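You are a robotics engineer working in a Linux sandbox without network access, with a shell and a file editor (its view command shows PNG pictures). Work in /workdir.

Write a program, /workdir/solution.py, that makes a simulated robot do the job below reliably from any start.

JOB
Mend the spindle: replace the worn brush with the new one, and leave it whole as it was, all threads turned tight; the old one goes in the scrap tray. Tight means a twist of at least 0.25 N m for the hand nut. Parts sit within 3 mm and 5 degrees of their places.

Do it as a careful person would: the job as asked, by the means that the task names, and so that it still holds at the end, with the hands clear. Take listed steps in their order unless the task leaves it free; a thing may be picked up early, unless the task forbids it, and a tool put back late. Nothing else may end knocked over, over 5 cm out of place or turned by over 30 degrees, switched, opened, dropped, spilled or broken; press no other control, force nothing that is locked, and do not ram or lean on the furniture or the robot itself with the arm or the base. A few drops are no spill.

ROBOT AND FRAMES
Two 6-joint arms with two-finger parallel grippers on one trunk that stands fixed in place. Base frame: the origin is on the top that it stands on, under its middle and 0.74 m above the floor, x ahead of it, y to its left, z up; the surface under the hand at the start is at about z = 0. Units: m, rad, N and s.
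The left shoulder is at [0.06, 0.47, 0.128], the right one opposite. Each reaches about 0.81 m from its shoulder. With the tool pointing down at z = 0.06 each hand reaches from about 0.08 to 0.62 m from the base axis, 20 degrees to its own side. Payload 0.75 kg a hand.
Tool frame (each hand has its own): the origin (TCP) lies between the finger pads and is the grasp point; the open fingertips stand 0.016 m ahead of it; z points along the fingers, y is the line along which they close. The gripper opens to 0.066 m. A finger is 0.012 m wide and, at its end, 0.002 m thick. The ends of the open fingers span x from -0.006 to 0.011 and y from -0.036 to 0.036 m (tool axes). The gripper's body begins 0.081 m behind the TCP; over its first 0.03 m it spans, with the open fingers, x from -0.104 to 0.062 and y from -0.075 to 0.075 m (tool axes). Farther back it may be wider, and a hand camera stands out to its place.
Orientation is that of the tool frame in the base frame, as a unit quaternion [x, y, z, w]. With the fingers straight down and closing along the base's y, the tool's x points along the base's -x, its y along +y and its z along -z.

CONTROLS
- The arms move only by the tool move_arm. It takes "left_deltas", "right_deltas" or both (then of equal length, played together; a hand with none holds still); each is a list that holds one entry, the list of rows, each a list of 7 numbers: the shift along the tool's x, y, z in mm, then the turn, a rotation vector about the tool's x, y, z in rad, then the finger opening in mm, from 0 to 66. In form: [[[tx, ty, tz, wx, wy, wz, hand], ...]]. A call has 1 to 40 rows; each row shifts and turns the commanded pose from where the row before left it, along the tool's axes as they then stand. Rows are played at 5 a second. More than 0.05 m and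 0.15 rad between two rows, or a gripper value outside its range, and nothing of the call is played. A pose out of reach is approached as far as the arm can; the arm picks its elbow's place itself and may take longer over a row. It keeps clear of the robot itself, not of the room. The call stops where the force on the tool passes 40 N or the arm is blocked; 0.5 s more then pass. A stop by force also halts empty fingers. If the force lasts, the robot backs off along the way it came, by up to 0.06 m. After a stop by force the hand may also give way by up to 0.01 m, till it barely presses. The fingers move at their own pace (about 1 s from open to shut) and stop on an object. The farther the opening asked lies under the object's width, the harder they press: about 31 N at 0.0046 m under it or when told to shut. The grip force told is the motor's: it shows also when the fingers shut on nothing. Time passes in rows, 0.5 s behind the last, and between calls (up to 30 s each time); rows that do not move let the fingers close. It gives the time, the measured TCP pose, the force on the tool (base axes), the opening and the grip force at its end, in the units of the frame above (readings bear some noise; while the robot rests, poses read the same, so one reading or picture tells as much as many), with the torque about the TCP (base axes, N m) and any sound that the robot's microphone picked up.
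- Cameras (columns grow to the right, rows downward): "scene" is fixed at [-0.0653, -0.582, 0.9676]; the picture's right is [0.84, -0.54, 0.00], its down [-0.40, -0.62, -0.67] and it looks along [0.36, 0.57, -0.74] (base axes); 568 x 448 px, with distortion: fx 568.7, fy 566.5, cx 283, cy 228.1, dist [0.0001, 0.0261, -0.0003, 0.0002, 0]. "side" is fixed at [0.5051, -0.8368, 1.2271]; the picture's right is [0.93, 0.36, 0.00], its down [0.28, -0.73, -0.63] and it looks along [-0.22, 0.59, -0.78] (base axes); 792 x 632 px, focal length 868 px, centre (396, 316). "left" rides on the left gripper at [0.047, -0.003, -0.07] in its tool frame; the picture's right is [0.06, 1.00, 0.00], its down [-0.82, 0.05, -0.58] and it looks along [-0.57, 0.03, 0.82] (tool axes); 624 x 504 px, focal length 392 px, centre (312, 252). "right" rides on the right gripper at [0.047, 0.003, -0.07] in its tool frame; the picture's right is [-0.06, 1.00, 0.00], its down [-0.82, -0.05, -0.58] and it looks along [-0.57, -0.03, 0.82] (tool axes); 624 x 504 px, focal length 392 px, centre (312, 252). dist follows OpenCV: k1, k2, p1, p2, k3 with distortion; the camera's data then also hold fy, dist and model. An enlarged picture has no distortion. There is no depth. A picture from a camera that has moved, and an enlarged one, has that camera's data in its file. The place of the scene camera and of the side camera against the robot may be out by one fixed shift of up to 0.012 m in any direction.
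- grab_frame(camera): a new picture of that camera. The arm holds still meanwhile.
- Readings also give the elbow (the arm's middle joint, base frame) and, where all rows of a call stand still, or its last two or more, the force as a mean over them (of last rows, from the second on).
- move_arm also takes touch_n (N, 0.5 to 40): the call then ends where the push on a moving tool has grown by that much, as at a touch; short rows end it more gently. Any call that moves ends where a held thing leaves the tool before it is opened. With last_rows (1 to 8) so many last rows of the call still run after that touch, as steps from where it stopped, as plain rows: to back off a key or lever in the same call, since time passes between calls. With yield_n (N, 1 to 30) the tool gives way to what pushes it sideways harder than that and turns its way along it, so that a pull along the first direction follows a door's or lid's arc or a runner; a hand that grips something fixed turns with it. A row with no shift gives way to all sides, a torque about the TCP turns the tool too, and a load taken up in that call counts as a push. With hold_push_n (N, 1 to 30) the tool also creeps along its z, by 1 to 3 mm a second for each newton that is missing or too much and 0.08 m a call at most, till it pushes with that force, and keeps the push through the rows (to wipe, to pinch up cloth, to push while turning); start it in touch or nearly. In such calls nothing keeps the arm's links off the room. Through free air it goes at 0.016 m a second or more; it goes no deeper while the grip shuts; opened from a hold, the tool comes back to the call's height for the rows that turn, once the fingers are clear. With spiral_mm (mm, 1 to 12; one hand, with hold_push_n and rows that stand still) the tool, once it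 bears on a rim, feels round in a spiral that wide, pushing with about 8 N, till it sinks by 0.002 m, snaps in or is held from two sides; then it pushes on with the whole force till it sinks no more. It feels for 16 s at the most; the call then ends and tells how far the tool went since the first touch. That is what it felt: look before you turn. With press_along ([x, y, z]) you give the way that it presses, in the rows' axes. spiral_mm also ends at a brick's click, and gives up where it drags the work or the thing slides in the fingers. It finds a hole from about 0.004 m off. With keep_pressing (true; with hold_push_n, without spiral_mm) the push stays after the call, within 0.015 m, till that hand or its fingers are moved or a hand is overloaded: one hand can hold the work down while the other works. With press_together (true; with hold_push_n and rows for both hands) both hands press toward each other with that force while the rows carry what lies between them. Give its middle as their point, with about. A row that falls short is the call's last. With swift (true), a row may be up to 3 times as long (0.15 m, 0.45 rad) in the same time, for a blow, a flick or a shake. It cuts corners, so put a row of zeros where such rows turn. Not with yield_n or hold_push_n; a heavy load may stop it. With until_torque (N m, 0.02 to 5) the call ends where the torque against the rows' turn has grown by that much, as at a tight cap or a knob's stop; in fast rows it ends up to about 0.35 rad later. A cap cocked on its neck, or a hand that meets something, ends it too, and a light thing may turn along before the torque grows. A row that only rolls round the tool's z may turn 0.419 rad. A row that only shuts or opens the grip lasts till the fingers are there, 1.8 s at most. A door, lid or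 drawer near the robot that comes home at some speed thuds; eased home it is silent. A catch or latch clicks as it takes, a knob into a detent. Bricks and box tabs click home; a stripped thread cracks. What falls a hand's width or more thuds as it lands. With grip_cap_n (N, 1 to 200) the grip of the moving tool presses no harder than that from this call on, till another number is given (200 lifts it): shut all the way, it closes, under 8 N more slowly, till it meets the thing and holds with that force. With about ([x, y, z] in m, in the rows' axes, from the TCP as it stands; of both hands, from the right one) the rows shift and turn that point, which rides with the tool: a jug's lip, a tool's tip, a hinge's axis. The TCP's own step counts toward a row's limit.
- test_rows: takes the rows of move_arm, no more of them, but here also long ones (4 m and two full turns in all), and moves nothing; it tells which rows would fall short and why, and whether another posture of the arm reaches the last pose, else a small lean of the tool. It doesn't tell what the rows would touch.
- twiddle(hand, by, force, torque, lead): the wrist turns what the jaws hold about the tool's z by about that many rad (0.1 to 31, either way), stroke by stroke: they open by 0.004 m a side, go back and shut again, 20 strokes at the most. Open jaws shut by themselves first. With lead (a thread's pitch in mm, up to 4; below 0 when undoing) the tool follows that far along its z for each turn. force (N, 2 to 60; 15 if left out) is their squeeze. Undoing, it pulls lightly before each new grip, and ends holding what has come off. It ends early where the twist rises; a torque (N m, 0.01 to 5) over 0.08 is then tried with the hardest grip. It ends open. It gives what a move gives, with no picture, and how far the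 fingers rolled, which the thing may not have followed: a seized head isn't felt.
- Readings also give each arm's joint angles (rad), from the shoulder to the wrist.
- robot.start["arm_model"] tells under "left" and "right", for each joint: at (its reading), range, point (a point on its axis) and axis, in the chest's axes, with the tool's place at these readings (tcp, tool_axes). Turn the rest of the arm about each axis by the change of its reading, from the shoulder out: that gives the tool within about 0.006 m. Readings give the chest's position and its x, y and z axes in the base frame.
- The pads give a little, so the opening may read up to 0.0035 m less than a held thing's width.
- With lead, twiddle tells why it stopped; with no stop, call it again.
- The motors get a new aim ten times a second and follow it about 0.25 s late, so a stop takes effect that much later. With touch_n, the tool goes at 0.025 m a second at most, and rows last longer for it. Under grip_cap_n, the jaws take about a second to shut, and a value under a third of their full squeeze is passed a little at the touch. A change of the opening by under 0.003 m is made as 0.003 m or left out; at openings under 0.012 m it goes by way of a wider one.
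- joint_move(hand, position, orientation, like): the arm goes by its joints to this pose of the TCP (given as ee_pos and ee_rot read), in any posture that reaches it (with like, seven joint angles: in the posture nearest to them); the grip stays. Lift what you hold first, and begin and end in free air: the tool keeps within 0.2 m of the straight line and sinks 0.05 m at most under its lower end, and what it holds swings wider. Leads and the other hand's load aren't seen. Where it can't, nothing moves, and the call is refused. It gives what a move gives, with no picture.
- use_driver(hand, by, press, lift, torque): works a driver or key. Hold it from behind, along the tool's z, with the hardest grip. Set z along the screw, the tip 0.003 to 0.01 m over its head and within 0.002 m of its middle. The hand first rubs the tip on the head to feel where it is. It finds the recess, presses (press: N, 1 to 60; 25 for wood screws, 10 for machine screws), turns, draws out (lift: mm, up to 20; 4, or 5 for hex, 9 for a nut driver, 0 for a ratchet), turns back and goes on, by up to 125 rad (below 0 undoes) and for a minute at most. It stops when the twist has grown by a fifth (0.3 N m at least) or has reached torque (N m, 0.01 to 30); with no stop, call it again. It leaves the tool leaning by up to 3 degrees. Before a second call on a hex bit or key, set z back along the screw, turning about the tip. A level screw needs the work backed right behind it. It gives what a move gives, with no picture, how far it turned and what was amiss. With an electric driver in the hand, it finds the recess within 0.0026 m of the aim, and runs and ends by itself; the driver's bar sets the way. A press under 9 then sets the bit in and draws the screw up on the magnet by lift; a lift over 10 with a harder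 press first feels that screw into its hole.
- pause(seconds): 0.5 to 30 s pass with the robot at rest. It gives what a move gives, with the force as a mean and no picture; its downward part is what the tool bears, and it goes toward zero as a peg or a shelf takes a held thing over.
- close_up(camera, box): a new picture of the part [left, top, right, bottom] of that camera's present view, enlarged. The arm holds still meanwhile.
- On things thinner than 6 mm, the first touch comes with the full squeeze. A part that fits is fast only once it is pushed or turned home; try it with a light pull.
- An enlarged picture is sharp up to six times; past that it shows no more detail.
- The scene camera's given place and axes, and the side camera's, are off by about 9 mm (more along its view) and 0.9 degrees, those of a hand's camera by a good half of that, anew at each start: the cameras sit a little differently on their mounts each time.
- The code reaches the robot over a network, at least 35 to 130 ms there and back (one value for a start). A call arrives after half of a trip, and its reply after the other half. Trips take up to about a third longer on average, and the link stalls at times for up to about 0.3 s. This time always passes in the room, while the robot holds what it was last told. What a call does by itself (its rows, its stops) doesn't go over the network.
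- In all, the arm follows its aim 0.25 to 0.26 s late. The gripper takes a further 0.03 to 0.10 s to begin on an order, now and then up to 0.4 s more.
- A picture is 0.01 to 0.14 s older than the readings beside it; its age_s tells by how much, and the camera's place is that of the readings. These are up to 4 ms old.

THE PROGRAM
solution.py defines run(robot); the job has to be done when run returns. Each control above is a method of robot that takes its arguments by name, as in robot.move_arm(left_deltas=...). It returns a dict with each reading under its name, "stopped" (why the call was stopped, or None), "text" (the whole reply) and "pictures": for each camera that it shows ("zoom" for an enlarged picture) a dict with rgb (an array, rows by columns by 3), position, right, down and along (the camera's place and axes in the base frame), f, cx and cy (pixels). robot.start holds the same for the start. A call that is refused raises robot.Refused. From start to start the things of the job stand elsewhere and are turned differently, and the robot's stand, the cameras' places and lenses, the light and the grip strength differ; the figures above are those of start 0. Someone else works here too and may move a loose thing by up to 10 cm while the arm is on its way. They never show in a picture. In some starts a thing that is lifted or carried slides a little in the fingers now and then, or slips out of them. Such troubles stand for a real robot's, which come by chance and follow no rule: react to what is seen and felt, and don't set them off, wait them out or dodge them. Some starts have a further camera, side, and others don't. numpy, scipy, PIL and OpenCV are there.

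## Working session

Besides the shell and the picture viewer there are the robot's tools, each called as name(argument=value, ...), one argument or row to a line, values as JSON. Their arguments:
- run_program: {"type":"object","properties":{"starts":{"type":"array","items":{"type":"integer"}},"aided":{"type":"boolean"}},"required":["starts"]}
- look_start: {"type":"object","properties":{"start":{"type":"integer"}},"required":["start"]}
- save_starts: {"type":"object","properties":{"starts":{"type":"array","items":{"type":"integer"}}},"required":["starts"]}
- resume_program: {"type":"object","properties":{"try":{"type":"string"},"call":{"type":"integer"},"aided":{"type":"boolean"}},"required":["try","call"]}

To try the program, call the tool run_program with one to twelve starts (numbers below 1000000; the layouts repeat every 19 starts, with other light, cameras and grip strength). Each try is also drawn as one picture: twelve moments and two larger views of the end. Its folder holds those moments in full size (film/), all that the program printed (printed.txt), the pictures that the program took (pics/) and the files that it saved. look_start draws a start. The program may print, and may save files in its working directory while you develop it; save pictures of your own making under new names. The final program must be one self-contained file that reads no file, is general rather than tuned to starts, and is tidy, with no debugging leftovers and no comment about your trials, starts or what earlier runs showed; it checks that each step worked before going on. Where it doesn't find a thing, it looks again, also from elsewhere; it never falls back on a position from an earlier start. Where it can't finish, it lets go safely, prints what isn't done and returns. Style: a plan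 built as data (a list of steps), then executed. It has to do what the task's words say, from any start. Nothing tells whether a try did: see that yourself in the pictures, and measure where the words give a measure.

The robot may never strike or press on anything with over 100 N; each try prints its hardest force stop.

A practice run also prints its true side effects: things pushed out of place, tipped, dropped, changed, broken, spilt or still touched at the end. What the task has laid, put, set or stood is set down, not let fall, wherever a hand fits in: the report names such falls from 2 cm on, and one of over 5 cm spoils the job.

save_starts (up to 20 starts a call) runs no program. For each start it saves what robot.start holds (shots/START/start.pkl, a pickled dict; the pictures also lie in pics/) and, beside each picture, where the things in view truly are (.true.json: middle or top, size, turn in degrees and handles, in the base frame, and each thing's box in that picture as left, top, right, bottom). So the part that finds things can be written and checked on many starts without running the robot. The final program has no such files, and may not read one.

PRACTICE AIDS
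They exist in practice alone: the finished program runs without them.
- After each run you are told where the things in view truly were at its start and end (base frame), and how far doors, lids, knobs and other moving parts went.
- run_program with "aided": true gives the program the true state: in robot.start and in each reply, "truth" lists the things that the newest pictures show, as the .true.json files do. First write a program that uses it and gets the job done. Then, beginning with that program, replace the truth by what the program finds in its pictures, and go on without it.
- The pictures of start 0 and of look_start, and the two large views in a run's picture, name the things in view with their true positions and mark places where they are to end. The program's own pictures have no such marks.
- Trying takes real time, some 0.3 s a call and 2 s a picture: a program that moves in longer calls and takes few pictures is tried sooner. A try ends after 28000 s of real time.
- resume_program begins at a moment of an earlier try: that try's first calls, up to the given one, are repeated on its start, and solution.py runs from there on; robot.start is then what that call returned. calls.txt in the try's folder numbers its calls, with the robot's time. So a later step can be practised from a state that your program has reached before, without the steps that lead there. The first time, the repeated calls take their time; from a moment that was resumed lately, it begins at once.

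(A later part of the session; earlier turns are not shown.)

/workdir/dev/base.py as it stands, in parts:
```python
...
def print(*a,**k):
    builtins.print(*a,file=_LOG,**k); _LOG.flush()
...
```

```bash
cd /workdir && cat src/d_arm.py
```

```text
# ---------------------------------------------------------------- the arms

OPEN = 66.0
DOWNWARD = np.diag([-1.0, 1.0, -1.0])


class Trouble(Exception):
    """A step did not work."""


def aim(yaw, tilt):
    """Tool axes that point down, tilted by tilt toward the heading yaw."""
    return turn(UP * yaw) @ turn([0, -tilt, 0]) @ DOWNWARD


class Chain:
    """The six joints of an arm, as its model tells them."""

    def __init__(self, model, chest):
        self.live = [k for k, axis in enumerate(model["axis"]) if any(axis)]
        self.at, self.limits, points, axes = (np.array(model[key], float)[self.live]
                                              for key in ("at", "range", "point", "axis"))
        self.points, self.axes = points + chest, unit(axes)
        self.end = Pose(chest + model["tcp"], turn(rotvec(np.transpose(model["tool_axes"]))))

    def frames(self, joints):
        """The tool's pose, and each joint's point and axis."""
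        pose, points, axes = Pose(), [], []
        for point, axis, R in zip(self.points, self.axes, turn(self.axes * (joints - self.at)[:, None])):
            points.append(pose(point))
            axes.append(pose.R @ axis)
            pose = pose @ Pose(point - R @ point, R)
        return pose @ self.end, np.array(points), np.array(axes)


def leverage(tool, points, axes):
    """How a tool shifts and turns (its own axes) with each of the arm's errors: six joint offsets,
    two leans of its foot and three sags (degrees), a shift of the tool (mm) and a turn of
    its camera (degrees)."""
    points, axes = np.r_[points, points[[0, 0]]], np.r_[axes, np.eye(3)[:2]]
    moved = np.cross(axes, tool.p - points)
    J = np.c_[moved @ tool.R, axes @ tool.R].T * np.radians(1)
    bent = [1, 2, 4]
    return np.c_[J, J[:, bent] * -moved[bent, 2] / 0.3, np.diag([MM] * 3 + [np.radians(1)] * 3)]


def corrected(read, levers, errors):
    twist = levers[:, :len(errors)] @ errors
    return read @ Pose(twist[:3], turn(twist[3:]))


ERROR_SPREAD = [0.5, 0.5, 0.5, 2.5, 2.5, 3, 0.6, 0.6, 0.3, 0.3, 0.3, 1, 1, 2, 0.7, 0.7, 0.7]


class Sighting:
    """An upright thing as a hand saw it, kept so that it can be placed anew with better errors."""

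    def __init__(self, arm, fit, height):
        self.read, self.levers, self.joints, self.height = arm.read_tool, arm.levers, arm.joints, height
        self.seen = corrected(self.read, self.levers, arm.errors).inv @ fit.pose
        away = np.linalg.norm(fit.pose(UP * height) - arm.camera.p)
        self.spread = np.r_[np.hypot(fit.spread[:3], 0.3 + 4 * away), np.hypot(fit.spread[[4, 3]], 0.2)]

    def pose(self, errors):
        return corrected(self.read, self.levers, errors) @ self.seen

    def place(self, errors):
        return self.pose(errors)(UP * self.height) - UP * self.height

    def misfit(self, errors, place):
        pose = self.pose(errors)
        shift = pose(UP * self.height) - UP * self.height - place
        return np.r_[shift / MM, np.degrees(pose.axis[:2])] / self.spread


class Arm:
    """One arm with its camera. It learns its own errors from what it sees, and its poses
    are corrected for them."""

    def __init__(self, robot, side):
        self.robot, self.side, self.fingers = robot, side, OPEN
        self.chain = Chain(robot.start["arm_model"][side], np.array(robot.start["chest position"]))
        self.shoulder = self.chain.points[1]
        self.errors, self.spindle = np.zeros(len(ERROR_SPREAD)), None
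        self.spindle_sightings, self.table_sightings = [], []
        self.read(robot.start)
        self.lens = robot.start["pictures"][side]
        self.told_mount = self.read_tool.inv @ View(self.lens).pose
        self.mount, self.mount_share = fit_mount([(self.lens, self.opening)], self.told_mount)

    def read(self, reply):
        def get(name):
            return reply[f"{self.side}_{name}"]
        self.read_tool = Pose(get("ee_pos"), Rotation.from_quat(get("ee_rot")).as_matrix())
        self.force = np.array(reply.get(f"{self.side}_mean force", get("ft_force")))
        self.torque, self.opening = np.array(get("wrist_torque")), get("opening")
        self.joints = np.array(get("joint angles"))[self.chain.live]
        self.levers, self.reply = leverage(*self.chain.frames(self.joints)), reply
        return reply

    @property
    def tool(self):
        return corrected(self.read_tool, self.levers, self.errors[:-3])

    @property
    def camera(self):
        return corrected(self.read_tool, self.levers, self.errors) @ self.mount

    def learn(self):
        """Fit the arm's errors and the spindle's place to all that this hand has seen upright."""
        def residuals(x):
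            place = self.spindle + np.r_[x[-2:], 0] * MM
            return np.concatenate([s.misfit(x[:-2], place) for s in self.spindle_sightings]
                                  + [s.misfit(x[:-2], 0)[2:] for s in self.table_sightings])

        x, _ = solve(residuals, np.r_[self.errors, 0, 0], ERROR_SPREAD + [100, 100], 4.0, 3)
        self.errors, self.spindle = x[:-2], self.spindle + np.r_[x[-2:], 0] * MM

    def shaft(self):
        """The spindle's place, as seen from the postures most like the present one."""
        weights = [(0.02 + np.sum((s.joints - self.joints) ** 2 * [1, 1, 1, 1, 1, 0.1])) ** -2
                   / np.sum(s.spread[:2] ** 2) for s in self.spindle_sightings]
        return np.average([s.place(self.errors) for s in self.spindle_sightings], 0, weights)

    def bearing(self, point):
        return np.arctan2(point[1] - self.shoulder[1], point[0] - self.shoulder[0])

    def distance(self, point):
        return np.linalg.norm(flat(point - self.shoulder))

    def point(self, bearing, distance, height):
        return flat(self.shoulder) + distance * heading(bearing) + UP * height

    def look(self, point=None, radius=0.0):
        """A picture from the hand camera, enlarged about point if one is given."""
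        size, f = np.array(self.lens["rgb"].shape[1::-1]), self.lens["f"]
        local = UP if point is None else self.camera.inv(point)
        half = size / size[1] * max(f * radius / abs(local[2]), size[1] / 12)
        if point is None or half[1] > 0.45 * size[1]:
            picture = self.robot.grab_frame(camera=self.side)["pictures"][self.side]
        else:
            centre = np.array([self.lens["cx"], self.lens["cy"]]) + f * local[:2] / abs(local[2])
            centre = np.clip(centre, half, size - half)
            box = [int(v) for v in np.round(np.r_[centre - half, centre + half])]
            picture = self.robot.close_up(camera=self.side, box=box)["pictures"]["zoom"]
        view = View(picture)
        self.read_tool = view.pose @ self.told_mount.inv
        view.pose = self.camera
        mask_fingers(view, view.pose @ self.mount.inv, self.opening)
        return view

    def path(self, start, goal, stride):
        """Poses from start to goal that swing round the shoulder, as the arm does."""
        sweep = self.bearing(goal.p) - self.bearing(start.p)

        def about(angle):
            return Pose(self.shoulder, turn(UP * angle)) @ Pose(-self.shoulder)

        near = about(-sweep) @ goal
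        twist = rotvec(start.R.T @ near.R)
        length = np.hypot(np.linalg.norm(near.p - start.p),
                          sweep * max(self.distance(start.p), self.distance(goal.p)))
        count = int(max(1, np.ceil(length / stride), np.ceil((np.linalg.norm(twist) + abs(sweep)) / 0.12)))
        return [about(u * sweep) @ Pose(start.p + u * (near.p - start.p), start.R @ turn(u * twist))
                for u in np.arange(1, count + 1) / count]

    def reach(self, goal, joints, anchor):
        """The joints that bring the tool to goal, and the pose that is then read. The forearm
        stays unrolled; where the wrist is straight, the tool's heading gives way for that."""
        weight = np.array([1, 1, 1, 0.2, 0.2, 0.003, 0.02])
        low, high = self.chain.limits.T + [[0, 0, 0.25, 0, 0, 0], [0] * 6]
        for _ in range(10):
            read, points, axes = self.chain.frames(joints)
            tool = corrected(anchor @ read, leverage(read, points, axes), self.errors[:-3])
            miss = weight * np.r_[goal.p - tool.p, rotvec(goal.R @ tool.R.T), -joints[3]]
            J = weight[:, None] * np.c_[np.cross(axes, tool.p - points), axes, np.eye(6)[3]].T
            step = np.linalg.solve(J.T @ J + 1e-6 * np.eye(6), J.T @ miss)
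            if np.abs(step).max() < 3e-4:
                break
            joints = np.clip(joints + step / max(1, 4 * np.abs(step).max()), low, high)
        if np.linalg.norm(miss[:5]) > 8 * MM:
            raise Trouble(f"the {self.side} hand can't reach {np.round(goal.p, 2)}")
        return joints, anchor @ read

    def rows(self, goals, stride):
        poses, joints, last, rows = [self.tool], self.joints, self.read_tool, []
        anchor = last @ self.chain.frames(joints)[0].inv
        for goal in goals:
            poses += self.path(poses[-1], goal, stride)
        for pose in poses[1:]:
            joints, read = self.reach(pose, joints, anchor)
            step, last = last.inv @ read, read
            parts = int(1 + max(np.linalg.norm(step.p) / 0.048, np.linalg.norm(rotvec(step.R)) / 0.145))
            rows += [[*(step.p / MM / parts), *(rotvec(step.R) / parts), self.fingers]] * parts
        return rows

    def still(self, count):
        return [[0, 0, 0, 0, 0, 0, self.fingers]] * count

    def play(self, rows, **options):
        """Play the rows; gives the reason if the call was stopped."""
        for first in range(0, len(rows), 40):
            chunk = [[float(v) for v in row] for row in rows[first:first + 40]]
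            reply = self.read(self.robot.move_arm(**{f"{self.side}_deltas": [chunk]}, **options))
            if reply["stopped"]:
                return reply["stopped"]
        return None

    def move(self, *goals, stride=0.03, **options):
        return self.play(self.rows(goals, stride), **options)

    def miss(self, goal):
        """How far (m) the tool is from goal, with its lean counted in and its heading left out."""
        tool = self.tool
        return np.linalg.norm(np.r_[goal.p - tool.p, 0.05 * rotvec(goal.R @ tool.R.T)[:2]])

    def settle(self, goal, within=1.0 * MM, tries=4):
        """Correct for the joints' sag and friction till the tool is at goal."""
        for _ in range(tries):
            if self.miss(goal) < within:
                break
            self.move(goal)

    def downward(self):
        """The way straight down, in the axes of the rows."""
        return [float(v) for v in unit(np.array(self.rows([self.tool.shifted(-0.03 * UP)], 0.04)[0][:3]))]

    def press(self, force, rows, **options):
        """Through the rows, creep straight down till the tool pushes with this force."""
        return self.play(rows, hold_push_n=force, press_along=self.downward(), **options)

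    def roll_rows(self, angle, step=0.41, rise=0.0):
        """Rows that turn a downward tool by angle about the vertical, and raise it."""
        count = int(np.ceil(abs(angle) / step))
        return [[0, 0, -rise / MM / count, 0, 0, -angle / count, self.fingers]] * count

    @property
    def roll(self):
        """How far the wrist has turned a downward tool about the vertical."""
        return self.joints[5] * np.sign(self.chain.axes[5] @ -self.chain.end.axis)

    def grip(self, opening, **options):
        self.fingers = float(opening)
        return self.play(self.still(1), **options)
```

```bash
cd /workdir && cat src/e_job.py
```

```text
# ---------------------------------------------------------------- the job

NUT, WORN, NEW = "hand nut", "worn brush", "new brush"
UPPER = ["spacer", "felt disc", "cotton mop", "clamp flange", NUT]
SLANT = np.radians(52)      # the lean of a hand that grips far below the shaft's tip
TIP = 180 * MM              # the height of the shaft's tip
CARRY = 232 * MM            # a hand at this height carries any part over it
PITCH = 1.75 * MM
STROKE = 7 * np.pi / 4      # seven flats of the nut
TIGHT = 0.42

# For each part: the height on it that the fingertips reach down to, and its width there.
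HOLDS = {name: (tips * MM, width * MM) for name, tips, width in [
    (NUT, 4, 38), ("clamp flange", 6, 31.4), ("cotton mop", 19.5, 36.2), ("felt disc", 19.5, 36.2),
    ("spacer", 2.5, 38.4), (WORN, 19.5, 36.2), (NEW, 19.5, 36.2)]}


class Lost(Trouble):
    """The part is not where it should be, in the hand or in its place."""


def height_of(name):
    return max(s.high for s in SHAPES[name])


def radius_of(name):
    return max(s.radius for s in SHAPES[name])


def tilt_for(name):
    """Upright, the hand's body would meet the shaft's tip before the fingers reach the low parts."""
    return SLANT if name in (WORN, NEW) else np.radians(42) if name == "spacer" else 0.0


def yaw_of(pose):
    return np.arctan2(pose.R[1, 0], pose.R[0, 0])


def upright(place, yaw=0.0):
    return Pose(place, turn(UP * yaw))


def grip_pose(name, place, yaw, tilt):
    """The tool's pose for gripping a part whose underside is at place."""
    R = aim(yaw, tilt)
    ahead = 4 * MM if tilt else 0.0 if name == NUT else -2 * MM
    return Pose(place + UP * (HOLDS[name][0] - (R @ TIP_NEAR)[2]) - ahead * heading(yaw), R)


def across_flats(nut_yaw, yaw):
    """The heading nearest to yaw at which the fingers close on two flats of the nut."""
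    return yaw + (nut_yaw - yaw) % (np.pi / 4) - np.pi / 8


def fit_nut(view, pose, others=()):
    """The nut near pose, whichever way it is turned."""
    fits = [track([view], SHAPES[NUT], pose @ upright((0, 0, 0), yaw), 3, 1, others)
            for yaw in np.radians([0, 15, 30])]
    return max(fits, key=lambda fit: fit.count)


class Job:
    def __init__(self, robot):
        self.robot = robot
        self.arms = [Arm(robot, "left"), Arm(robot, "right")]
        self.stack = [WORN, *UPPER]     # the parts on the spindle, from the bottom
        self.loose = {}                 # the places of the parts that lie on the table
        self.bare, self.white = np.zeros((2, *BENCH.shape[:2]), bool)
        self.near = self.far = self.tray = None
        self.hand = self.part = self.held = self.tilt = None
        self.nut_yaw = 0.0

    # ---- moving about

    def other(self, arm):
        return self.arms[arm is self.arms[0]]

    def go(self, arm, *goals, **options):
        """A move through free air."""
        stopped = arm.move(*goals, **options)
        self.check_hold(arm)
        if stopped:
            raise Trouble(f"the {arm.side} hand was stopped: {stopped}")

    def travel(self, arm, goal):
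        """Up to carrying height, round on the inner side, and to goal."""
        tool = arm.tool
        if np.linalg.norm(flat(goal.p - tool.p)) < 0.02 and tool.p[2] > goal.p[2]:
            return self.go(arm, goal)
        inner = min(arm.distance(tool.p), arm.distance(goal.p), 0.45)
        start, end = arm.bearing(tool.p), arm.bearing(goal.p)
        top = CARRY + 0.015
        way = [Pose(flat(tool.p) + UP * max(CARRY, tool.p[2]), tool.R)]
        if abs(end - start) > 0.2:
            way += [Pose(arm.point(start, inner, max(top, min(tool.p[2], goal.p[2]))), tool.R),
                    Pose(arm.point(end, inner, max(top, goal.p[2])), goal.R)]
        way += [Pose(flat(goal.p) + UP * max(CARRY, goal.p[2]), goal.R), goal]
        self.go(arm, *way)

    def overlook(self, arm, bearing, tilt=0.0):
        """A wide view from the drawn-in hand."""
        self.travel(arm, Pose(arm.point(bearing, 0.2, 0.33), aim(bearing, tilt)))
        return arm.look()

    def stand_back(self, arm):
        if arm.distance(arm.tool.p) > 0.25:
            bearing = arm.bearing(arm.tool.p)
            self.travel(arm, Pose(arm.point(bearing, 0.2, 0.33), aim(bearing, 0)))

    def face(self, arm, place, height, tilt, back=None):
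        """Put the hand where its camera has a good view of a thing this high at place."""
        yaw = arm.bearing(place)
        back = (0.1 if tilt else 0.02) if back is None else back
        self.travel(arm, Pose(flat(place) - back * heading(yaw) + UP * height, aim(yaw, tilt)))

    # ---- finding things

    def wide_views(self, arm):
        """Views of the table in front of the robot, each from somewhere else."""
        middle = arm.bearing(np.array([0.3, 0.0, 0.0]))
        for offset, tilt in [(0, 0), (0.45, -0.2), (-0.45, -0.2), (0, -0.55), (0.9, -0.2), (-0.9, -0.2)]:
            bearing = middle - np.sign(middle) * offset
            yield self.overlook(arm, bearing, tilt)

    def survey(self):
        """Find the spindle, and let both arms learn their errors on it."""
        solids = stack_shape(self.stack)
        for views in zip(*(self.wide_views(arm) for arm in self.arms)):
            for arm, view in zip(self.arms, views):
                found = candidates(view, solids)
                if arm.spindle is None and found and found[0][0] > 0.6:
                    arm.spindle = found[0][1]
            known = [arm.spindle for arm in self.arms if arm.spindle is not None]
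            if known:
                break
        else:
            raise Trouble("the spindle was not found")
        self.near, self.far = sorted(self.arms, key=lambda arm: arm.distance(known[0]))
        for arm in self.arms:
            arm.spindle = known[0] if arm.spindle is None else arm.spindle
        self.study(self.far, [(0.25, 0.3, 0.3), (0.13, 0.2, SLANT), (0.11, 0.12, SLANT), (0.07, 0.215, SLANT)])
        self.find_new_brush()
        self.look_for_tray(self.far)
        self.stand_back(self.far)
        self.study(self.near, [(0.06, 0.29, 0), (0.1, 0.2, tilt_for("spacer")), (0.11, 0.14, tilt_for("spacer"))])
        self.map_table(self.near, np.sign(self.near.shoulder[1]) * np.array([-0.4, 0.1, 0.6, 1.1]))

    def map_table(self, arm, bearings):
        """Note where the table is bare, and where something white, like the leaflet, stands."""
        for bearing in bearings:
            tone, shown = bench_tones(self.overlook(arm, bearing, -0.2))
            self.bare |= shown & is_bare(tone)
            self.white |= shown & is_white(tone)

    def study(self, arm, stations):
        for back, height, tilt in stations:
            self.face(arm, arm.spindle, height, tilt, back)
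            self.see_spindle(arm)
        if len(arm.spindle_sightings) < 2:
            raise Trouble(f"the {arm.side} hand can't make out the spindle")

    def see_spindle(self, arm, names=None):
        """Look at the spindle from where the hand is. Gives the view, and the fit or None."""
        names = self.stack if names is None else names
        reach = (0.05, 0.02, 0.01, 0.005)[min(3, len(arm.spindle_sightings))]
        middle = SEAT[names[-1]] if names else 40 * MM
        guess = upright(arm.spindle, self.nut_yaw)
        view = arm.look(guess(UP * middle), 0.07 + reach)
        fit = locate(view, stack_shape(names), guess, reach)
        if not fit.good() or fit.pose.axis[2] < 0.98:
            return view, None
        arm.spindle_sightings.append(Sighting(arm, fit, middle))
        arm.learn()
        return view, fit

    def see_loose(self, arm, name, place, reach):
        """Look for a part on the table within reach of place. Gives its pose or None."""
        view = arm.look(place + UP * height_of(name) / 2, radius_of(name) + 0.01 + reach)
        fit = locate(view, SHAPES[name], Pose(flat(place)), reach, floor=TABLE)
        if name == NUT and fit.good(0.3):
            fit = fit_nut(view, fit.pose)
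        if not fit.good(0.6) or fit.pose.axis[2] < 0.98 or abs(fit.pose.p[2]) > 0.03:
            return None
        sighting = Sighting(arm, fit, height_of(name))
        arm.table_sightings.append(sighting)
        arm.learn()
        self.loose[name] = flat(sighting.place(arm.errors))
        return upright(sighting.place(arm.errors), yaw_of(fit.pose))

    def search(self, name, arm, views):
        """Check the places where the part seems to lie, in one view after another."""
        for view in views:
            for score, place in candidates(view, SHAPES[name])[:1]:
                if score > 0.5 and 0.15 < arm.distance(place) < 0.68:
                    self.face(arm, place, CARRY, 0.0, min(0.12, arm.distance(place) - 0.15))
                    if self.see_loose(arm, name, place, 0.04):
                        return True
        return False

    def find_new_brush(self):
        if not self.search(NEW, self.far, self.wide_views(self.far)):
            raise Trouble("the new brush was not found")

    def look_for_tray(self, arm):
        for view in self.wide_views(arm):
            place, share = find_tray([view])
            if share > 0.25:
                bearing = arm.bearing(place)
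                self.travel(arm, Pose(arm.point(bearing, max(0.2, arm.distance(place) - 0.15), 0.28),
                                      aim(bearing, -0.1 if arm.distance(place) > 0.33 else -0.4)))
                self.tray, share = find_tray([arm.look()])
                if share > 0.5:
                    return
        raise Trouble("the scrap tray was not found")

    def free_spot(self, arm, name):
        """A place on the bare table, out of the way, where the hand can lay this part down."""
        offsets = BENCH - flat(arm.shoulder)
        distance, bearing = np.linalg.norm(offsets, axis=-1), np.arctan2(offsets[..., 1], offsets[..., 0])
        room = np.min([clearance(~self.bare) - radius_of(name) - 0.05, clearance(self.white & ~self.bare) - 0.14,
                       np.linalg.norm(BENCH - arm.spindle, axis=-1) - 0.21,
                       distance - (0.32 if self.tilt else 0.24), 0.45 - distance], 0)
        for other, place in self.loose.items():
            if other != name:
                apart = max(radius_of(name) + radius_of(other) + 0.035, 0.1, 0.15 if self.tilt else 0)
                room = np.minimum(room, np.linalg.norm(BENCH - place, axis=-1) - apart)
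        cost = np.abs(bearing - arm.bearing(arm.spindle)) + 4 * distance - 100 * np.minimum(room, 0)
        best = np.unravel_index(cost.argmin(), cost.shape)
        if room[best] < -0.03:
            raise Trouble(f"there is no room on the table for the {name}")
        return BENCH[best]

    # ---- holding things

    def check_hold(self, arm):
        if arm is self.hand and arm.opening < HOLDS[self.part][1] - 6 * MM:
            raise Lost(f"the {self.part} slipped out of the fingers")

    def grasp(self, arm, name, pose, tilt, yaw=None):
        """Close the fingers on the part that stands at pose."""
        yaw = arm.bearing(pose.p) if yaw is None else yaw
        goal = grip_pose(name, pose.p, across_flats(yaw_of(pose), yaw) if name == NUT else yaw, tilt)
        arm.fingers = OPEN
        self.go(arm, goal.shifted(0.025 * UP))
        self.go(arm, goal.shifted(0.01 * UP))
        self.go(arm, goal.shifted(0.002 * UP))
        arm.settle(goal, 1.5 * MM, 2)
        arm.grip(0)
        if abs(arm.opening - HOLDS[name][1]) > 4 * MM:
            arm.grip(OPEN)
            raise Lost(f"the fingers did not close on the {name}")
        self.hand, self.part, self.tilt = arm, name, tilt
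        self.held = arm.tool.inv @ pose
        self.held.p[1] -= self.held(UP * HOLDS[name][0])[1]

    def see_held(self):
        """Measure how the part sits in the fingers."""
        arm, name = self.hand, self.part
        guess = arm.tool @ self.held
        view = arm.look(guess(UP * height_of(name)), radius_of(name) + 0.01)
        fit = locate(view, SHAPES[name], guess, 4 * MM)
        if fit.good(0.55) and np.linalg.norm(fit.pose.p - guess.p) < 0.02:
            self.held = arm.tool.inv @ fit.pose

    def carrying(self, place, yaw=None):
        """The tool's pose that has the held part upright with its underside at place."""
        R = aim(self.hand.bearing(place) if yaw is None else yaw, self.tilt)
        R = swing(R @ self.held.axis, UP) @ R
        return Pose(place - R @ self.held.p, R)

    @property
    def underside(self):
        return (self.hand.tool @ self.held).p

    def let_go(self):
        arm, self.hand = self.hand, None
        arm.grip(OPEN)
        self.go(arm, arm.tool.shifted(0.025 * UP))

    def lower_onto(self, place, slack):
        """Set the held part down at place, by feel."""
        arm = self.hand
        self.go(arm, self.carrying(place + 0.015 * UP))
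        self.bear_down(4, place[2] - slack)
        return abs(self.underside[2] - place[2]) < slack

    def bear_down(self, force, lowest):
        """Let the held part sink till something bears it, or till its underside is at lowest."""
        arm, rows = self.hand, 8
        for _ in range(6):
            before = self.underside[2]
            arm.press(force, arm.still(rows))
            self.check_hold(arm)
            if before - self.underside[2] < 1.5 * MM or self.underside[2] < lowest:
                return
            rows = 5

    # ---- taking parts

    def take_from_spindle(self, name):
        arm, tilt = self.far if name in (WORN, NEW) else self.near, tilt_for(name)
        self.stand_back(self.other(arm))
        self.face(arm, arm.spindle, SEAT[name] + 0.075 if tilt else CARRY, tilt)
        view, fit = self.see_spindle(arm)
        if name == NUT:
            self.unscrew(arm)
        else:
            self.grasp(arm, name, upright(arm.shaft() + UP * SEAT[name]), tilt)
        self.stack.remove(name)
        yaw = None if name != NUT else arm.bearing(arm.spindle) + arm.roll
        self.go(arm, self.carrying(flat(arm.shaft()) + UP * (TIP + 0.014), yaw), stride=0.015)
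        self.see_held()

    def unscrew(self, arm):
        yaw = arm.bearing(arm.spindle)
        for roll in (-1.3, -2.6):
            self.go(arm, Pose(arm.spindle + UP * CARRY, aim(yaw + roll, 0)))
            view, fit = self.see_spindle(arm)
        nut = fit_nut(view, (fit.pose if fit else Pose(arm.shaft())).raised(SEAT[NUT]))
        self.nut_yaw = yaw_of(nut.pose)
        self.grasp(arm, NUT, upright(arm.shaft() + UP * SEAT[NUT], self.nut_yaw), 0.0, yaw - 2.6)
        for stroke in range(14):
            angle = 2.8 - arm.roll
            arm.play(arm.roll_rows(angle, rise=PITCH * angle / (2 * np.pi)))
            if stroke >= 4 and self.comes_away(arm):
                return
            arm.grip(52)
            arm.play(arm.roll_rows(-STROKE, rise=0.4 * MM))
            arm.grip(0)
        raise Trouble("the hand nut does not come off")

    def comes_away(self, arm):
        """Pull lightly on the held nut; it stays where it was if the thread holds it."""
        start = arm.tool.p[2]
        for pulls in (1, 2):
            arm.play([[0, 0, -5, 0, 0, 0, 0]] * 2)
            if arm.tool.p[2] - start < (2.5 * MM, 9 * MM)[pulls - 1]:
                arm.play([[0, 0, 4.5 * pulls, 0, 0, 0, 0]] * 2)
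                return False
        return True

    def take_from_table(self, name):
        arm, tilt = self.far if name in (WORN, NEW) else self.near, tilt_for(name)
        self.stand_back(self.other(arm))
        self.face(arm, self.loose[name], 0.095 if tilt else 0.11, tilt)
        pose = self.see_loose(arm, name, self.loose[name], 0.02)
        if pose is None:
            raise Lost(f"the {name} is not where it lay")
        self.grasp(arm, name, pose, tilt)
        del self.loose[name]
        self.go(arm, arm.tool.shifted(0.04 * UP))
        self.see_held()

    # ---- putting parts

    def lay_aside(self, name):
        arm = self.hand
        place = self.free_spot(arm, name)
        self.travel(arm, self.carrying(place + 0.04 * UP))
        if not self.lower_onto(place, 0.015):
            raise Trouble(f"the {name} did not come to rest on the table")
        self.loose[name] = flat(self.underside)
        self.let_go()

    def scrap(self, name):
        arm = self.hand
        place = self.tray + UP * TRAY_FLOOR
        self.travel(arm, self.carrying(place + 0.06 * UP))
        if not self.lower_onto(place, 0.012):
            raise Trouble(f"the {name} did not come to rest in the tray")
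        self.let_go()
        self.stand_back(arm)

    def slide_on(self, name):
        arm = self.hand
        self.travel(arm, self.carrying(arm.spindle + UP * (TIP + 0.02)))
        self.see_held()
        self.find_shaft()
        seat = flat(arm.shaft()) + UP * SEAT[name]
        if self.underside[2] > seat[2] + 0.03:
            self.go(arm, self.carrying(seat + 0.015 * UP), stride=0.012)
        self.bear_down(6, seat[2] - 0.01)
        if abs(self.underside[2] - seat[2]) > 5 * MM:
            raise Trouble(f"the {name} did not slide home")
        self.stack.append(name)
        self.let_go()
        self.face(arm, arm.spindle, SEAT[name] + 0.075 if self.tilt else CARRY, self.tilt)
        self.see_spindle(arm)

    def find_shaft(self, yaw=None):
        """Bring the held part's hole over the shaft's tip, and feel it on."""
        arm = self.hand
        for height in (0.012, 0.007):
            self.go(arm, self.carrying(flat(arm.shaft()) + UP * (TIP + height), yaw))
        arm.settle(self.carrying(flat(arm.shaft()) + UP * (TIP + 0.004), yaw), 1.2 * MM, 3)
        arm.press(8, arm.still(3), spiral_mm=4)
        self.check_hold(arm)

    def screw_on(self, name):
        arm = self.hand
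        yaw = arm.bearing(arm.spindle) + 2.75
        self.travel(arm, self.carrying(arm.spindle + UP * (TIP + 0.02)))
        self.go(arm, self.carrying(arm.spindle + UP * (TIP + 0.02), yaw))
        self.see_held()
        self.find_shaft(yaw)
        for stroke in range(12):
            if stroke < 5:
                arm.press(4, arm.roll_rows(-2.8 - arm.roll), until_torque=0.3)
            else:
                while arm.roll > -2.55:
                    arm.play(arm.roll_rows(-0.3, 0.1, -0.08 * MM))
                    if arm.torque[2] > 0.15:
                        break
                if arm.torque[2] > 0.15:
                    for _ in range(12):
                        arm.play(arm.roll_rows(-0.04, 0.04) + arm.still(2))
                        if arm.torque[2] > TIGHT:
                            break
                    break
            if stroke == 0 and self.comes_away(arm):
                raise Trouble("the thread did not catch")
            arm.grip(52)
            arm.play(arm.roll_rows(STROKE))
            arm.grip(0)
        self.stack.append(name)
        self.let_go()

    def bring(self, name, put):
        (self.take_from_spindle if name in self.stack else self.take_from_table)(name)
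        put(self, name)

    def finish(self):
        self.face(self.near, self.near.spindle, CARRY, 0.0)
        self.see_spindle(self.near)
        for arm in self.arms:
            self.stand_back(arm)


PLAN = [
    ("find the things", Job.survey),
    *[(f"take off the {name}", Job.bring, name, Job.lay_aside) for name in reversed(UPPER)],
    ("put the worn brush in the scrap tray", Job.bring, WORN, Job.scrap),
    *[(f"put on the {name}", Job.bring, name, Job.slide_on) for name in [NEW, *UPPER[:-1]]],
    ("screw the hand nut tight", Job.bring, NUT, Job.screw_on),
    ("check the spindle and draw the hands back", Job.finish),
]
```

```bash
cd /workdir && cat dev/dev.py dev/e7.py dev/e8.py dev/vr.py dev/dbg.py dev/lay.py dev/geom.py
```

```text
import builtins, pickle, sys, os, traceback
np.set_printoptions(precision=2, suppress=True, linewidth=200)
_LOG=open('log.txt','w'); REC=[]; CLOCK=[0]; ARMS={}; TRUTH={}
def log(*a):
    builtins.print(*a,file=_LOG); _LOG.flush()
def tru(r,name):
    for t in r.get('truth',[]):
        if t['name']==name and 'centre' in t: return t
def extra(r): return ' | '.join(l for l in r['text'].split('\n') if not l.startswith(('left','right','chest','clock')))
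def show(A,tag=''):
    p=A.tool.p*1000
    if A.spindle is not None and np.linalg.norm(flat(A.tool.p-A.spindle))<0.03: p=p-A.spindle*1000; tag+='@S'
    log(f"  {A.side[0].upper()} {tag:22s} t={A.reply['clock']:.0f} p={np.round(p,1)} F={np.round(A.force,0)} Tz={A.torque[2]:.2f} o={A.opening*1000:.1f} q={A.joints[3:]} {A.reply['stopped'] or ''}")
def rec(tag,view,things=()):
    REC.append(dict(tag=tag,rgb=cv2.imencode('.jpg',view.rgb,[1,96])[1].tobytes(),f=view.f,centre=view.centre,p=view.pose.p,R=view.pose.R,free=cv2.imencode('.png',view.free)[1].tobytes(),things=[([(s.radius/MM,s.low/MM,s.high/MM,s.colour,s.crisp,s.sides) for s in (shp(n))],p.p,p.R) for n,p in things]))
    return len(REC)-1
def shp(n): return SHAPES[n] if isinstance(n,str) else stack_shape(n) if (not n or isinstance(n[0],str)) else n
def dump():
    pickle.dump(REC,open('rec.pkl','wb'))
def caller(skip=('play','move','settle','grip','wrapped','locate','w_play','w_locate','w_track')):
    f=sys._getframe(2); via=[]
    while f.f_code.co_name in skip or f.f_code.co_name.startswith('<'):
        if f.f_code.co_name in('settle','grip'): via.append(f.f_code.co_name)
        f=f.f_back
    return ' '.join([f.f_code.co_name]+via)
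FULL=['worn brush','spacer','felt disc','cotton mop','clamp flange','hand nut']
_play=Arm.play
def w_play(self,rows,**o):
    ARMS[self.side]=self; r=_play(self,rows,**o); show(self,caller()); CLOCK[0]+=1
    if any(k in o for k in('spiral_mm','until_torque','hold_push_n')) or 'sound' in self.reply['text'] or 'heard' in self.reply['text']: log('      ',extra(self.reply)[:300])
    return r
Arm.play=w_play
_locate=locate; _track=track; _depth=[0]
def note(view,solids,fit,guess,others,tag):
    i=rec(tag+' %.2f'%fit.share,view,[(solids,fit.pose),*others])
    log(f"  #{i} {tag} share={fit.share:.2f} n={fit.count} p={np.round(fit.pose.p*1000,1)} d={np.round((fit.pose.p-guess.p)*1000,1)} lean={np.degrees(fit.pose.axis[:2])} sp={np.round(fit.spread[:5],1)}")
def w_locate(view,solids,guess,reach,others=(),floor=None):
    _depth[0]+=1
    try: fit=_locate(view,solids,guess,reach,others,floor)
    finally: _depth[0]-=1
    note(view,solids,fit,guess,others,caller()); return fit
def w_track(views,solids,pose,shift=10.0,lean=3.0,others=(),reach=2.5):
    fit=_track(views,solids,pose,shift,lean,others,reach)
    if not _depth[0]: note(views[0],solids,fit,pose,others,caller())
    return fit
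locate=w_locate; track=w_track
def state(job):
    d={k:v for k,v in vars(job).items() if k not in('robot','arms','near','far','hand','held')}
    d['held']=job.held and vars(job.held)
    for k in ('near','far','hand'): d[k]=getattr(job,k) and getattr(job,k).side
    d['arms']=[dict(side=A.side,errors=A.errors,spindle=A.spindle,fingers=A.fingers,**{k:[vars(s)|dict(read=vars(s.read),seen=vars(s.seen)) for s in getattr(A,k)] for k in('spindle_sightings','table_sightings')}) for A in job.arms]
    return pickle.dumps(d)
def restore(job,blob):
    d=pickle.loads(blob); by={A.side:A for A in job.arms}
    for a in d.pop('arms'):
        A=by[a['side']]
        for k in('spindle_sightings','table_sightings'):
            L=[]
            for s in a[k]:
                o=Sighting.__new__(Sighting); o.__dict__.update(s,read=Pose(**s['read']),seen=Pose(**s['seen'])); L.append(o)
            a[k]=L
        A.__dict__.update(a)
    for k in ('near','far','hand'): d[k]=d[k] and by[d[k]]
    d['held']=d['held'] and Pose(**d['held']); job.__dict__.update(d)
class Counted:
    def __init__(s,r): s._r=r; s.start=r.start; s.Refused=r.Refused; s.n=0
    def __getattr__(s,k):
        f=getattr(s._r,k)
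        def g(**kw):
            r=f(**kw); s.n+=1; return r
        return g
def run(robot):
    robot=Counted(robot); STATES={}; first=0
    if robot.start['clock']>1:
        src,first=open('/workdir/tmp/resume.txt').read().split(); first=int(first); old=pickle.load(open(f'/workdir/runs/{src}/states.pkl','rb'))
        now=robot.start; robot.start=old['start']; job=Job(robot); restore(job,old[first][1]); robot.n=old[first][0]
        for A in job.arms: A.read(now)
    else: job=Job(robot)
    STATES['start']=dict(robot.start)
    try:
        for k,(what,step,*args) in list(enumerate(PLAN))[first:]:
            log(f'== {k} {what} (call {robot.n})'); STATES[k]=(robot.n,state(job)); step(job,*args)
        log('== DONE')
    except Exception as e:
        log('== FAILED',traceback.format_exc()[-700:]); print('FAILED',what,repr(e))
    finally:
        for A in job.arms: log('errors',A.side,A.errors,A.spindle)
        STATES['end']=(robot.n,state(job)); dump(); pickle.dump(STATES,open('states.pkl','wb'))
def run(robot):
  D=[]; rng=np.random.default_rng(1)
  try:
    L=Arm(robot,'left'); R=Arm(robot,'right')
    for A,b,d,z,dy,t in ((L,0.9,0.35,0.2,0,0),(L,0.9,0.35,0.15,0.35,0.75),(R,1.25,0.69,0.27,0,SLANT),(R,1.2,0.45,0.15,0.35,SLANT)):
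        A.move(Pose(A.point(b,min(d,0.4),0.3),aim(b+dy,t)),Pose(A.point(b,d,z),aim(b+dy,t))); q0=A.joints.copy()
        for k in range(30):
            q=A.joints.copy(); dq=rng.normal(size=6)*(0.03 if k%3 else 0.01)-0.3*(q-q0)
            P=[A.chain.frames(q+u*dq)[0] for u in (0,1/3,2/3,1)]
            _play(A,[[*((a.inv@b).p/MM),*rotvec((a.inv@b).R),66] for a,b in zip(P,P[1:])])
            T,pts,ax=A.chain.frames(A.joints)
            tau=np.cross(ax,T.p-pts)@A.force+ax@A.torque
            D.append(dict(key=(A.side,t),q0=q,dq=dq,q1=A.joints.copy(),tau=tau))
        A.move(Pose(A.point(b,0.35,0.3),aim(b,0.3)))
  finally: pickle.dump(D,open('fr.pkl','wb'))
exec(open('/workdir/dev/dbg.py').read())
# vr.py run size cols [index ranges or tag substrings]
vs=loadrec(sys.argv[1]); size=int(sys.argv[2]); cols=int(sys.argv[3]); sel=sys.argv[4:]
def want(i,v):
    for s in sel:
        if s[0].isdigit():
            a,_,b=s.partition('-')
            if int(a)<=i<=int(b or a): return True
        elif s in v.tag: return True
    return not sel
ims=[]
for i,v in enumerate(vs):
    if not want(i,v): continue
    im=overlay(v,[(shp(n),p) for n,p in v.things],size)
    cv2.putText(im,f'{i} {v.tag}',(3,14),0,0.5,(255,255,0),1,cv2.LINE_AA); ims.append(im)
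sheet(ims,cols=cols); print(len(ims),'of',len(vs))
import sys,glob,pickle,json
exec(''.join(open(f).read() for f in sorted(glob.glob('/workdir/src/[a-y]_*.py'))))
np.set_printoptions(precision=2, suppress=True, linewidth=200)
def overlay(view,things,size=450,crop=True):
    im=view.rgb.copy(); im=(255*(im/255.)**0.75).astype(np.uint8); im[view.free==0]//=2
    k=2; im=cv2.resize(im,None,fx=k,fy=k,interpolation=cv2.INTER_CUBIC); allp=[]
    for i,(s,p) in enumerate(things):
        _,px,n,sg=model_edges(view,s,p,[t for j,t in enumerate(things) if j!=i]); allp.append(px)
        for u in px: cv2.circle(im,tuple(np.round((u*k-0.5)*16).astype(int)),20,[(0,255,0),(255,0,255),(0,255,255)][i%3],-1,cv2.LINE_AA,4)
    P=np.vstack(allp) if allp else np.zeros((0,2))
    if crop and len(P):
        c=(P.min(0)+P.max(0))/2*k; h=(np.ptp(P,axis=0).max()/2+25)*k
    else: c=view.size*k/2; h=view.size.max()*k/2
    im=cv2.getRectSubPix(im,(int(2*h),int(2*h)),tuple(map(float,c)))
    return cv2.resize(im,(size,size),interpolation=cv2.INTER_AREA)
def sheet(ims,out='/workdir/tmp/a.jpg',cols=4):
    ims=list(ims)
    while len(ims)%cols: ims.append(ims[0]*0)
    cv2.imwrite(out,np.vstack([np.hstack(ims[i:i+cols]) for i in range(0,len(ims),cols)])[...,::-1],[1,92])
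def toolpose(d,side): return Pose(d[side+'_ee_pos'],Rotation.from_quat(d[side+'_ee_rot']).as_matrix())
FULL=['worn brush','spacer','felt disc','cotton mop','clamp flange','hand nut']
def loadrec(run):
    out=[]
    for r in pickle.load(open(glob.glob(f'/workdir/runs/{run}*')[0]+'/rec.pkl','rb')):
        if isinstance(r['rgb'],bytes): r['rgb']=cv2.imdecode(np.frombuffer(r['rgb'],np.uint8),1); r['free']=cv2.imdecode(np.frombuffer(r['free'],np.uint8),0)
        v=View(dict(rgb=r['rgb'],f=r['f'],cx=r['centre'][0],cy=r['centre'][1],right=r['R'][:,0],down=r['R'][:,1],along=r['R'][:,2],position=r['p'])); v.free=r['free']
        v.tag=r['tag']; v.things=[(n,Pose(p,R)) for n,p,R in r['things']]; out.append(v)
    return out
def shp(n): return SHAPES[n] if isinstance(n,str) else stack_shape(n) if (not n or isinstance(n[0],str)) else [Solid(*s) for s in n]
exec(open('/workdir/dev/dbg.py').read())
def things(s):
    T={}
    for f in glob.glob(f'/workdir/shots/{s}/pics/*.true.json'):
        d=json.load(open(f))
        for t in (d if isinstance(d,list) else d.get('things',d)):
            if 'centre' in t: T[t['name']]=t
    return T
class Rob:
    def __init__(s,n): s.start=pickle.load(open(f'/workdir/shots/{n}/start.pkl','rb'))
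if __name__=='__main__':
  rb=Rob(3); R=Arm(rb,'right'); L=Arm(rb,'left')
  for s in range(19):
    T=things(s); N=dict(centre=[np.nan]*3,yaw=0); S,B,Y=(flat(T.get(k,N)['centre']) for k in ('cotton mop','new brush','scrap tray')); F=T.get('leaflet',N)
    print(s,'S',S[:2],'dL %.2f dR %.2f'%(L.distance(S),R.distance(S)),'| B',B[:2],'dR %.2f b %.0f dS %.2f'%(R.distance(B),np.degrees(R.bearing(B)),np.linalg.norm(B-S)),'| T',Y[:2],'dR %.2f b %.0f'%(R.distance(Y),np.degrees(R.bearing(Y))),'| F',np.array(F['centre'][:2]),F['yaw'])
  for z in (0.035,0.075,0.23):
    for d in (0.2,0.25,0.28,0.31,0.35,0.45,0.55,0.6,0.65,0.7,0.74):
        g=Pose(R.point(1.2,d,z),aim(1.2,0.87)); st=R.trace([Pose(R.point(1.2,max(d,.35),0.3),g.R),g],0.03); print(z,d,st[-1][1],'%.1f'%(st[-1][2]*1000))
exec(open('/workdir/dev/dbg.py').read())
def adjust(items,sol,fixed,floor=0.15):
    """items: (view,pose[,others]); prints per-rim radius and height corrections."""
    keys=[]; rows=[]
    for it in items:
        v,pose=it[:2]; oth=it[2] if len(it)>2 else ()
        loc,px,n,sg=model_edges(v,sol,pose,oth); per=MM*v.f/np.linalg.norm(pose(loc.mean(0))-v.pose.p)
        off,ok=v.find_edges(px,n,max(2.5,1.0*per),sg); loc,px,n,off=loc[ok],px[ok],n[ok],off[ok]
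        d=lambda Q:((v.project(Q)-px)*n).sum(1)*100
        rad=unit(loc*[1,1,0]); Jr=d(pose(loc+rad*1e-5)); Jz=d(pose(loc+UP*1e-5)); piv=loc.mean(0)*UP
        Jp=np.stack([d(nudged(pose,e*0.01,piv)(loc)) for e in np.eye(6)],1); r=np.hypot(loc[:,0],loc[:,1]); ks=[]
        for P,rr in zip(loc,r):
            c=[(k,s) for k,s in enumerate(sol) if s.low-1e-6<=P[2]<=s.high+1e-6 and (abs(s.radius-rr)<1e-6 or (s.sides and 0.9*s.radius<rr<=s.radius))]
            k,s=c[0]; ks.append((('r',k),('lo',k) if abs(P[2]-s.low)<1e-6 else ('hi',k) if abs(P[2]-s.high)<1e-6 else None))
        rows.append((ks,Jr,Jz,Jp,off))
        keys+= [a for k in ks for a in k if a and a not in keys]
    keys=sorted(set(keys),key=lambda a:(a[1],a[0])); N=len(keys)+6*len(rows); J=[];b=[]
    for i,(ks,Jr,Jz,Jp,off) in enumerate(rows):
        A=np.zeros((len(off),N)); A[:,len(keys)+6*i:len(keys)+6*i+6]=Jp
        for j,(a,c) in enumerate(ks):
            A[j,keys.index(a)]=Jr[j]
            if c: A[j,keys.index(c)]=Jz[j]
        J.append(A);b.append(off)
    J=np.vstack(J);b=np.concatenate(b); x=np.zeros(N); pr=np.r_[[1e6 if k in fixed else 1 for k in keys],np.ones(N-len(keys))*0.05]
    for sc in (2,1,1,.5,.5,.5,.5):
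        w=1/(1+((J@x-b)/sc)**2); x=np.linalg.solve(J.T@(J*w[:,None])+np.diag(pr),J.T@(w*b))
    res=J@x-b; print('median',np.median(np.abs(res)))
    for k,s in enumerate(sol):
        o=''
        for nm,val in (('r',s.radius),('lo',s.low),('hi',s.high)):
            if (nm,k) in keys:
                i=keys.index((nm,k)); m=J[:,i]!=0; o+=f' {nm} {val*1000:.1f}>{val*1000+x[i]:.2f} ({m.sum()},{np.mean(np.abs(res[m])<.7):.2f})'
        if o: print(k,o)
if __name__=='__main__':
    items=[]
    for run in ['007_start3','007_start11','007_start14','007_start17']:
        vs=loadrec(run); D=pickle.load(open(f'tmp/{run}.pkl','rb'))
        items+=[(v,Pose(d['op'],d['oR'])) for v,d in zip(vs,D['data']) if d['share']>0.5][::2]
    adjust(items,stack_shape(FULL),{('r',10),('lo',10)})
```

View /workdir/start0/pics/000_side.png

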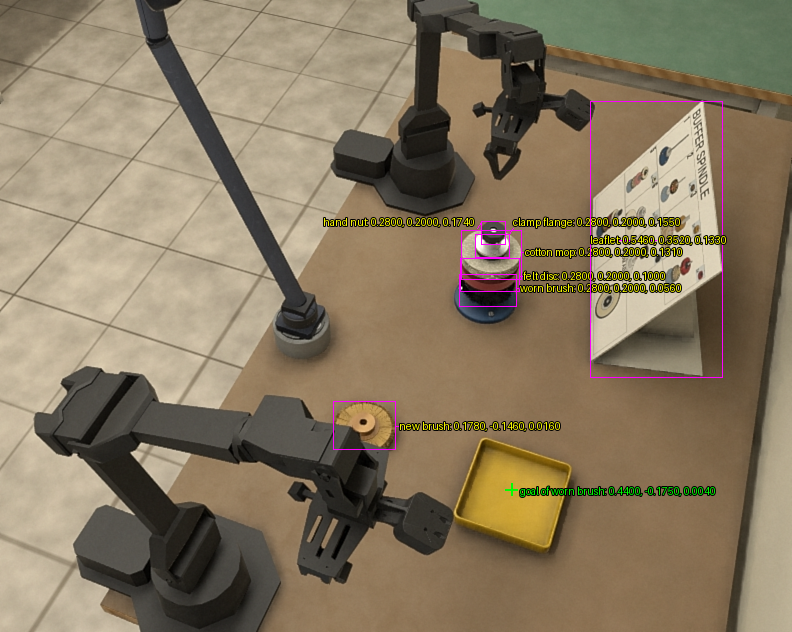

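```bash
cd /workdir && cat > dev/fr.py <<'E'
import pickle,numpy as np,glob
from PIL import Image, ImageDraw
np.set_printoptions(precision=3,suppress=True,linewidth=200)
import cv2
im=np.full((3*4*110,6*220,3),255,np.uint8)
row=0
for s in (0,3,15):
    D=pickle.load(open(f'runs/011_start{s}/fr.pkl','rb'))
    for g in range(4):
        G=D[g*30:g*30+30]
        if not G: continue
        dq=np.array([d['dq'] for d in G]); mv=np.array([d['q1']-d['q0'] for d in G]); tau=np.array([d['tau'] for d in G])
        # accumulated lag = commanded - measured
        lag=np.cumsum(dq-mv,0)
        print(s,G[0]['key'],'range',np.ptp(lag,axis=0))
        for j in range(6):
            x0,y0=j*220,row*110
            l=lag[:,j]-lag[:,j].mean()
            pts=np.c_[x0+np.arange(len(l))*7,y0+55-l*1500].astype(int)
            cv2.polylines(im,[pts],False,(0,0,0),1)
            for p,m in zip(pts,mv[:,j]): cv2.circle(im,tuple(map(int,p)),2,(0,0,255) if m>0.003 else (255,0,0) if m<-0.003 else (0,200,0),-1)
            t=tau[:,j]-tau[:,j].mean(); t=t/np.abs(t).max()*0.02
            cv2.polylines(im,[np.c_[x0+np.arange(len(l))*7,y0+55+t*1500].astype(int)],False,(0,160,255),1)
        row+=1
cv2.imwrite('tmp/a.png',im)
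E
python3 dev/fr.py
```

```text
0 ('left', 0) range [0.011 0.028 0.027 0.014 0.022 0.014]
0 ('left', 0.75) range [0.012 0.023 0.021 0.036 0.024 0.038]
0 ('right', np.float64(0.9075712110370514)) range [0.009 0.043 0.047 0.014 0.03  0.013]
0 ('right', np.float64(0.9075712110370514)) range [0.013 0.028 0.022 0.153 0.015 0.157]
3 ('left', 0) range [0.012 0.028 0.028 0.016 0.016 0.019]
3 ('left', 0.75) range [0.012 0.022 0.022 0.037 0.018 0.048]
3 ('right', np.float64(0.9075712110370514)) range [0.007 0.047 0.054 0.019 0.031 0.013]
3 ('right', np.float64(0.9075712110370514)) range [0.01  0.027 0.024 0.111 0.019 0.111]
15 ('left', 0) range [0.014 0.025 0.023 0.016 0.016 0.018]
15 ('left', 0.75) range [0.014 0.022 0.023 0.04  0.018 0.044]
15 ('right', np.float64(0.9075712110370514)) range [0.009 0.048 0.047 0.016 0.028 0.018]
15 ('right', np.float64(0.9075712110370514)) range [0.013 0.027 0.023 0.108 0.024 0.114]
```

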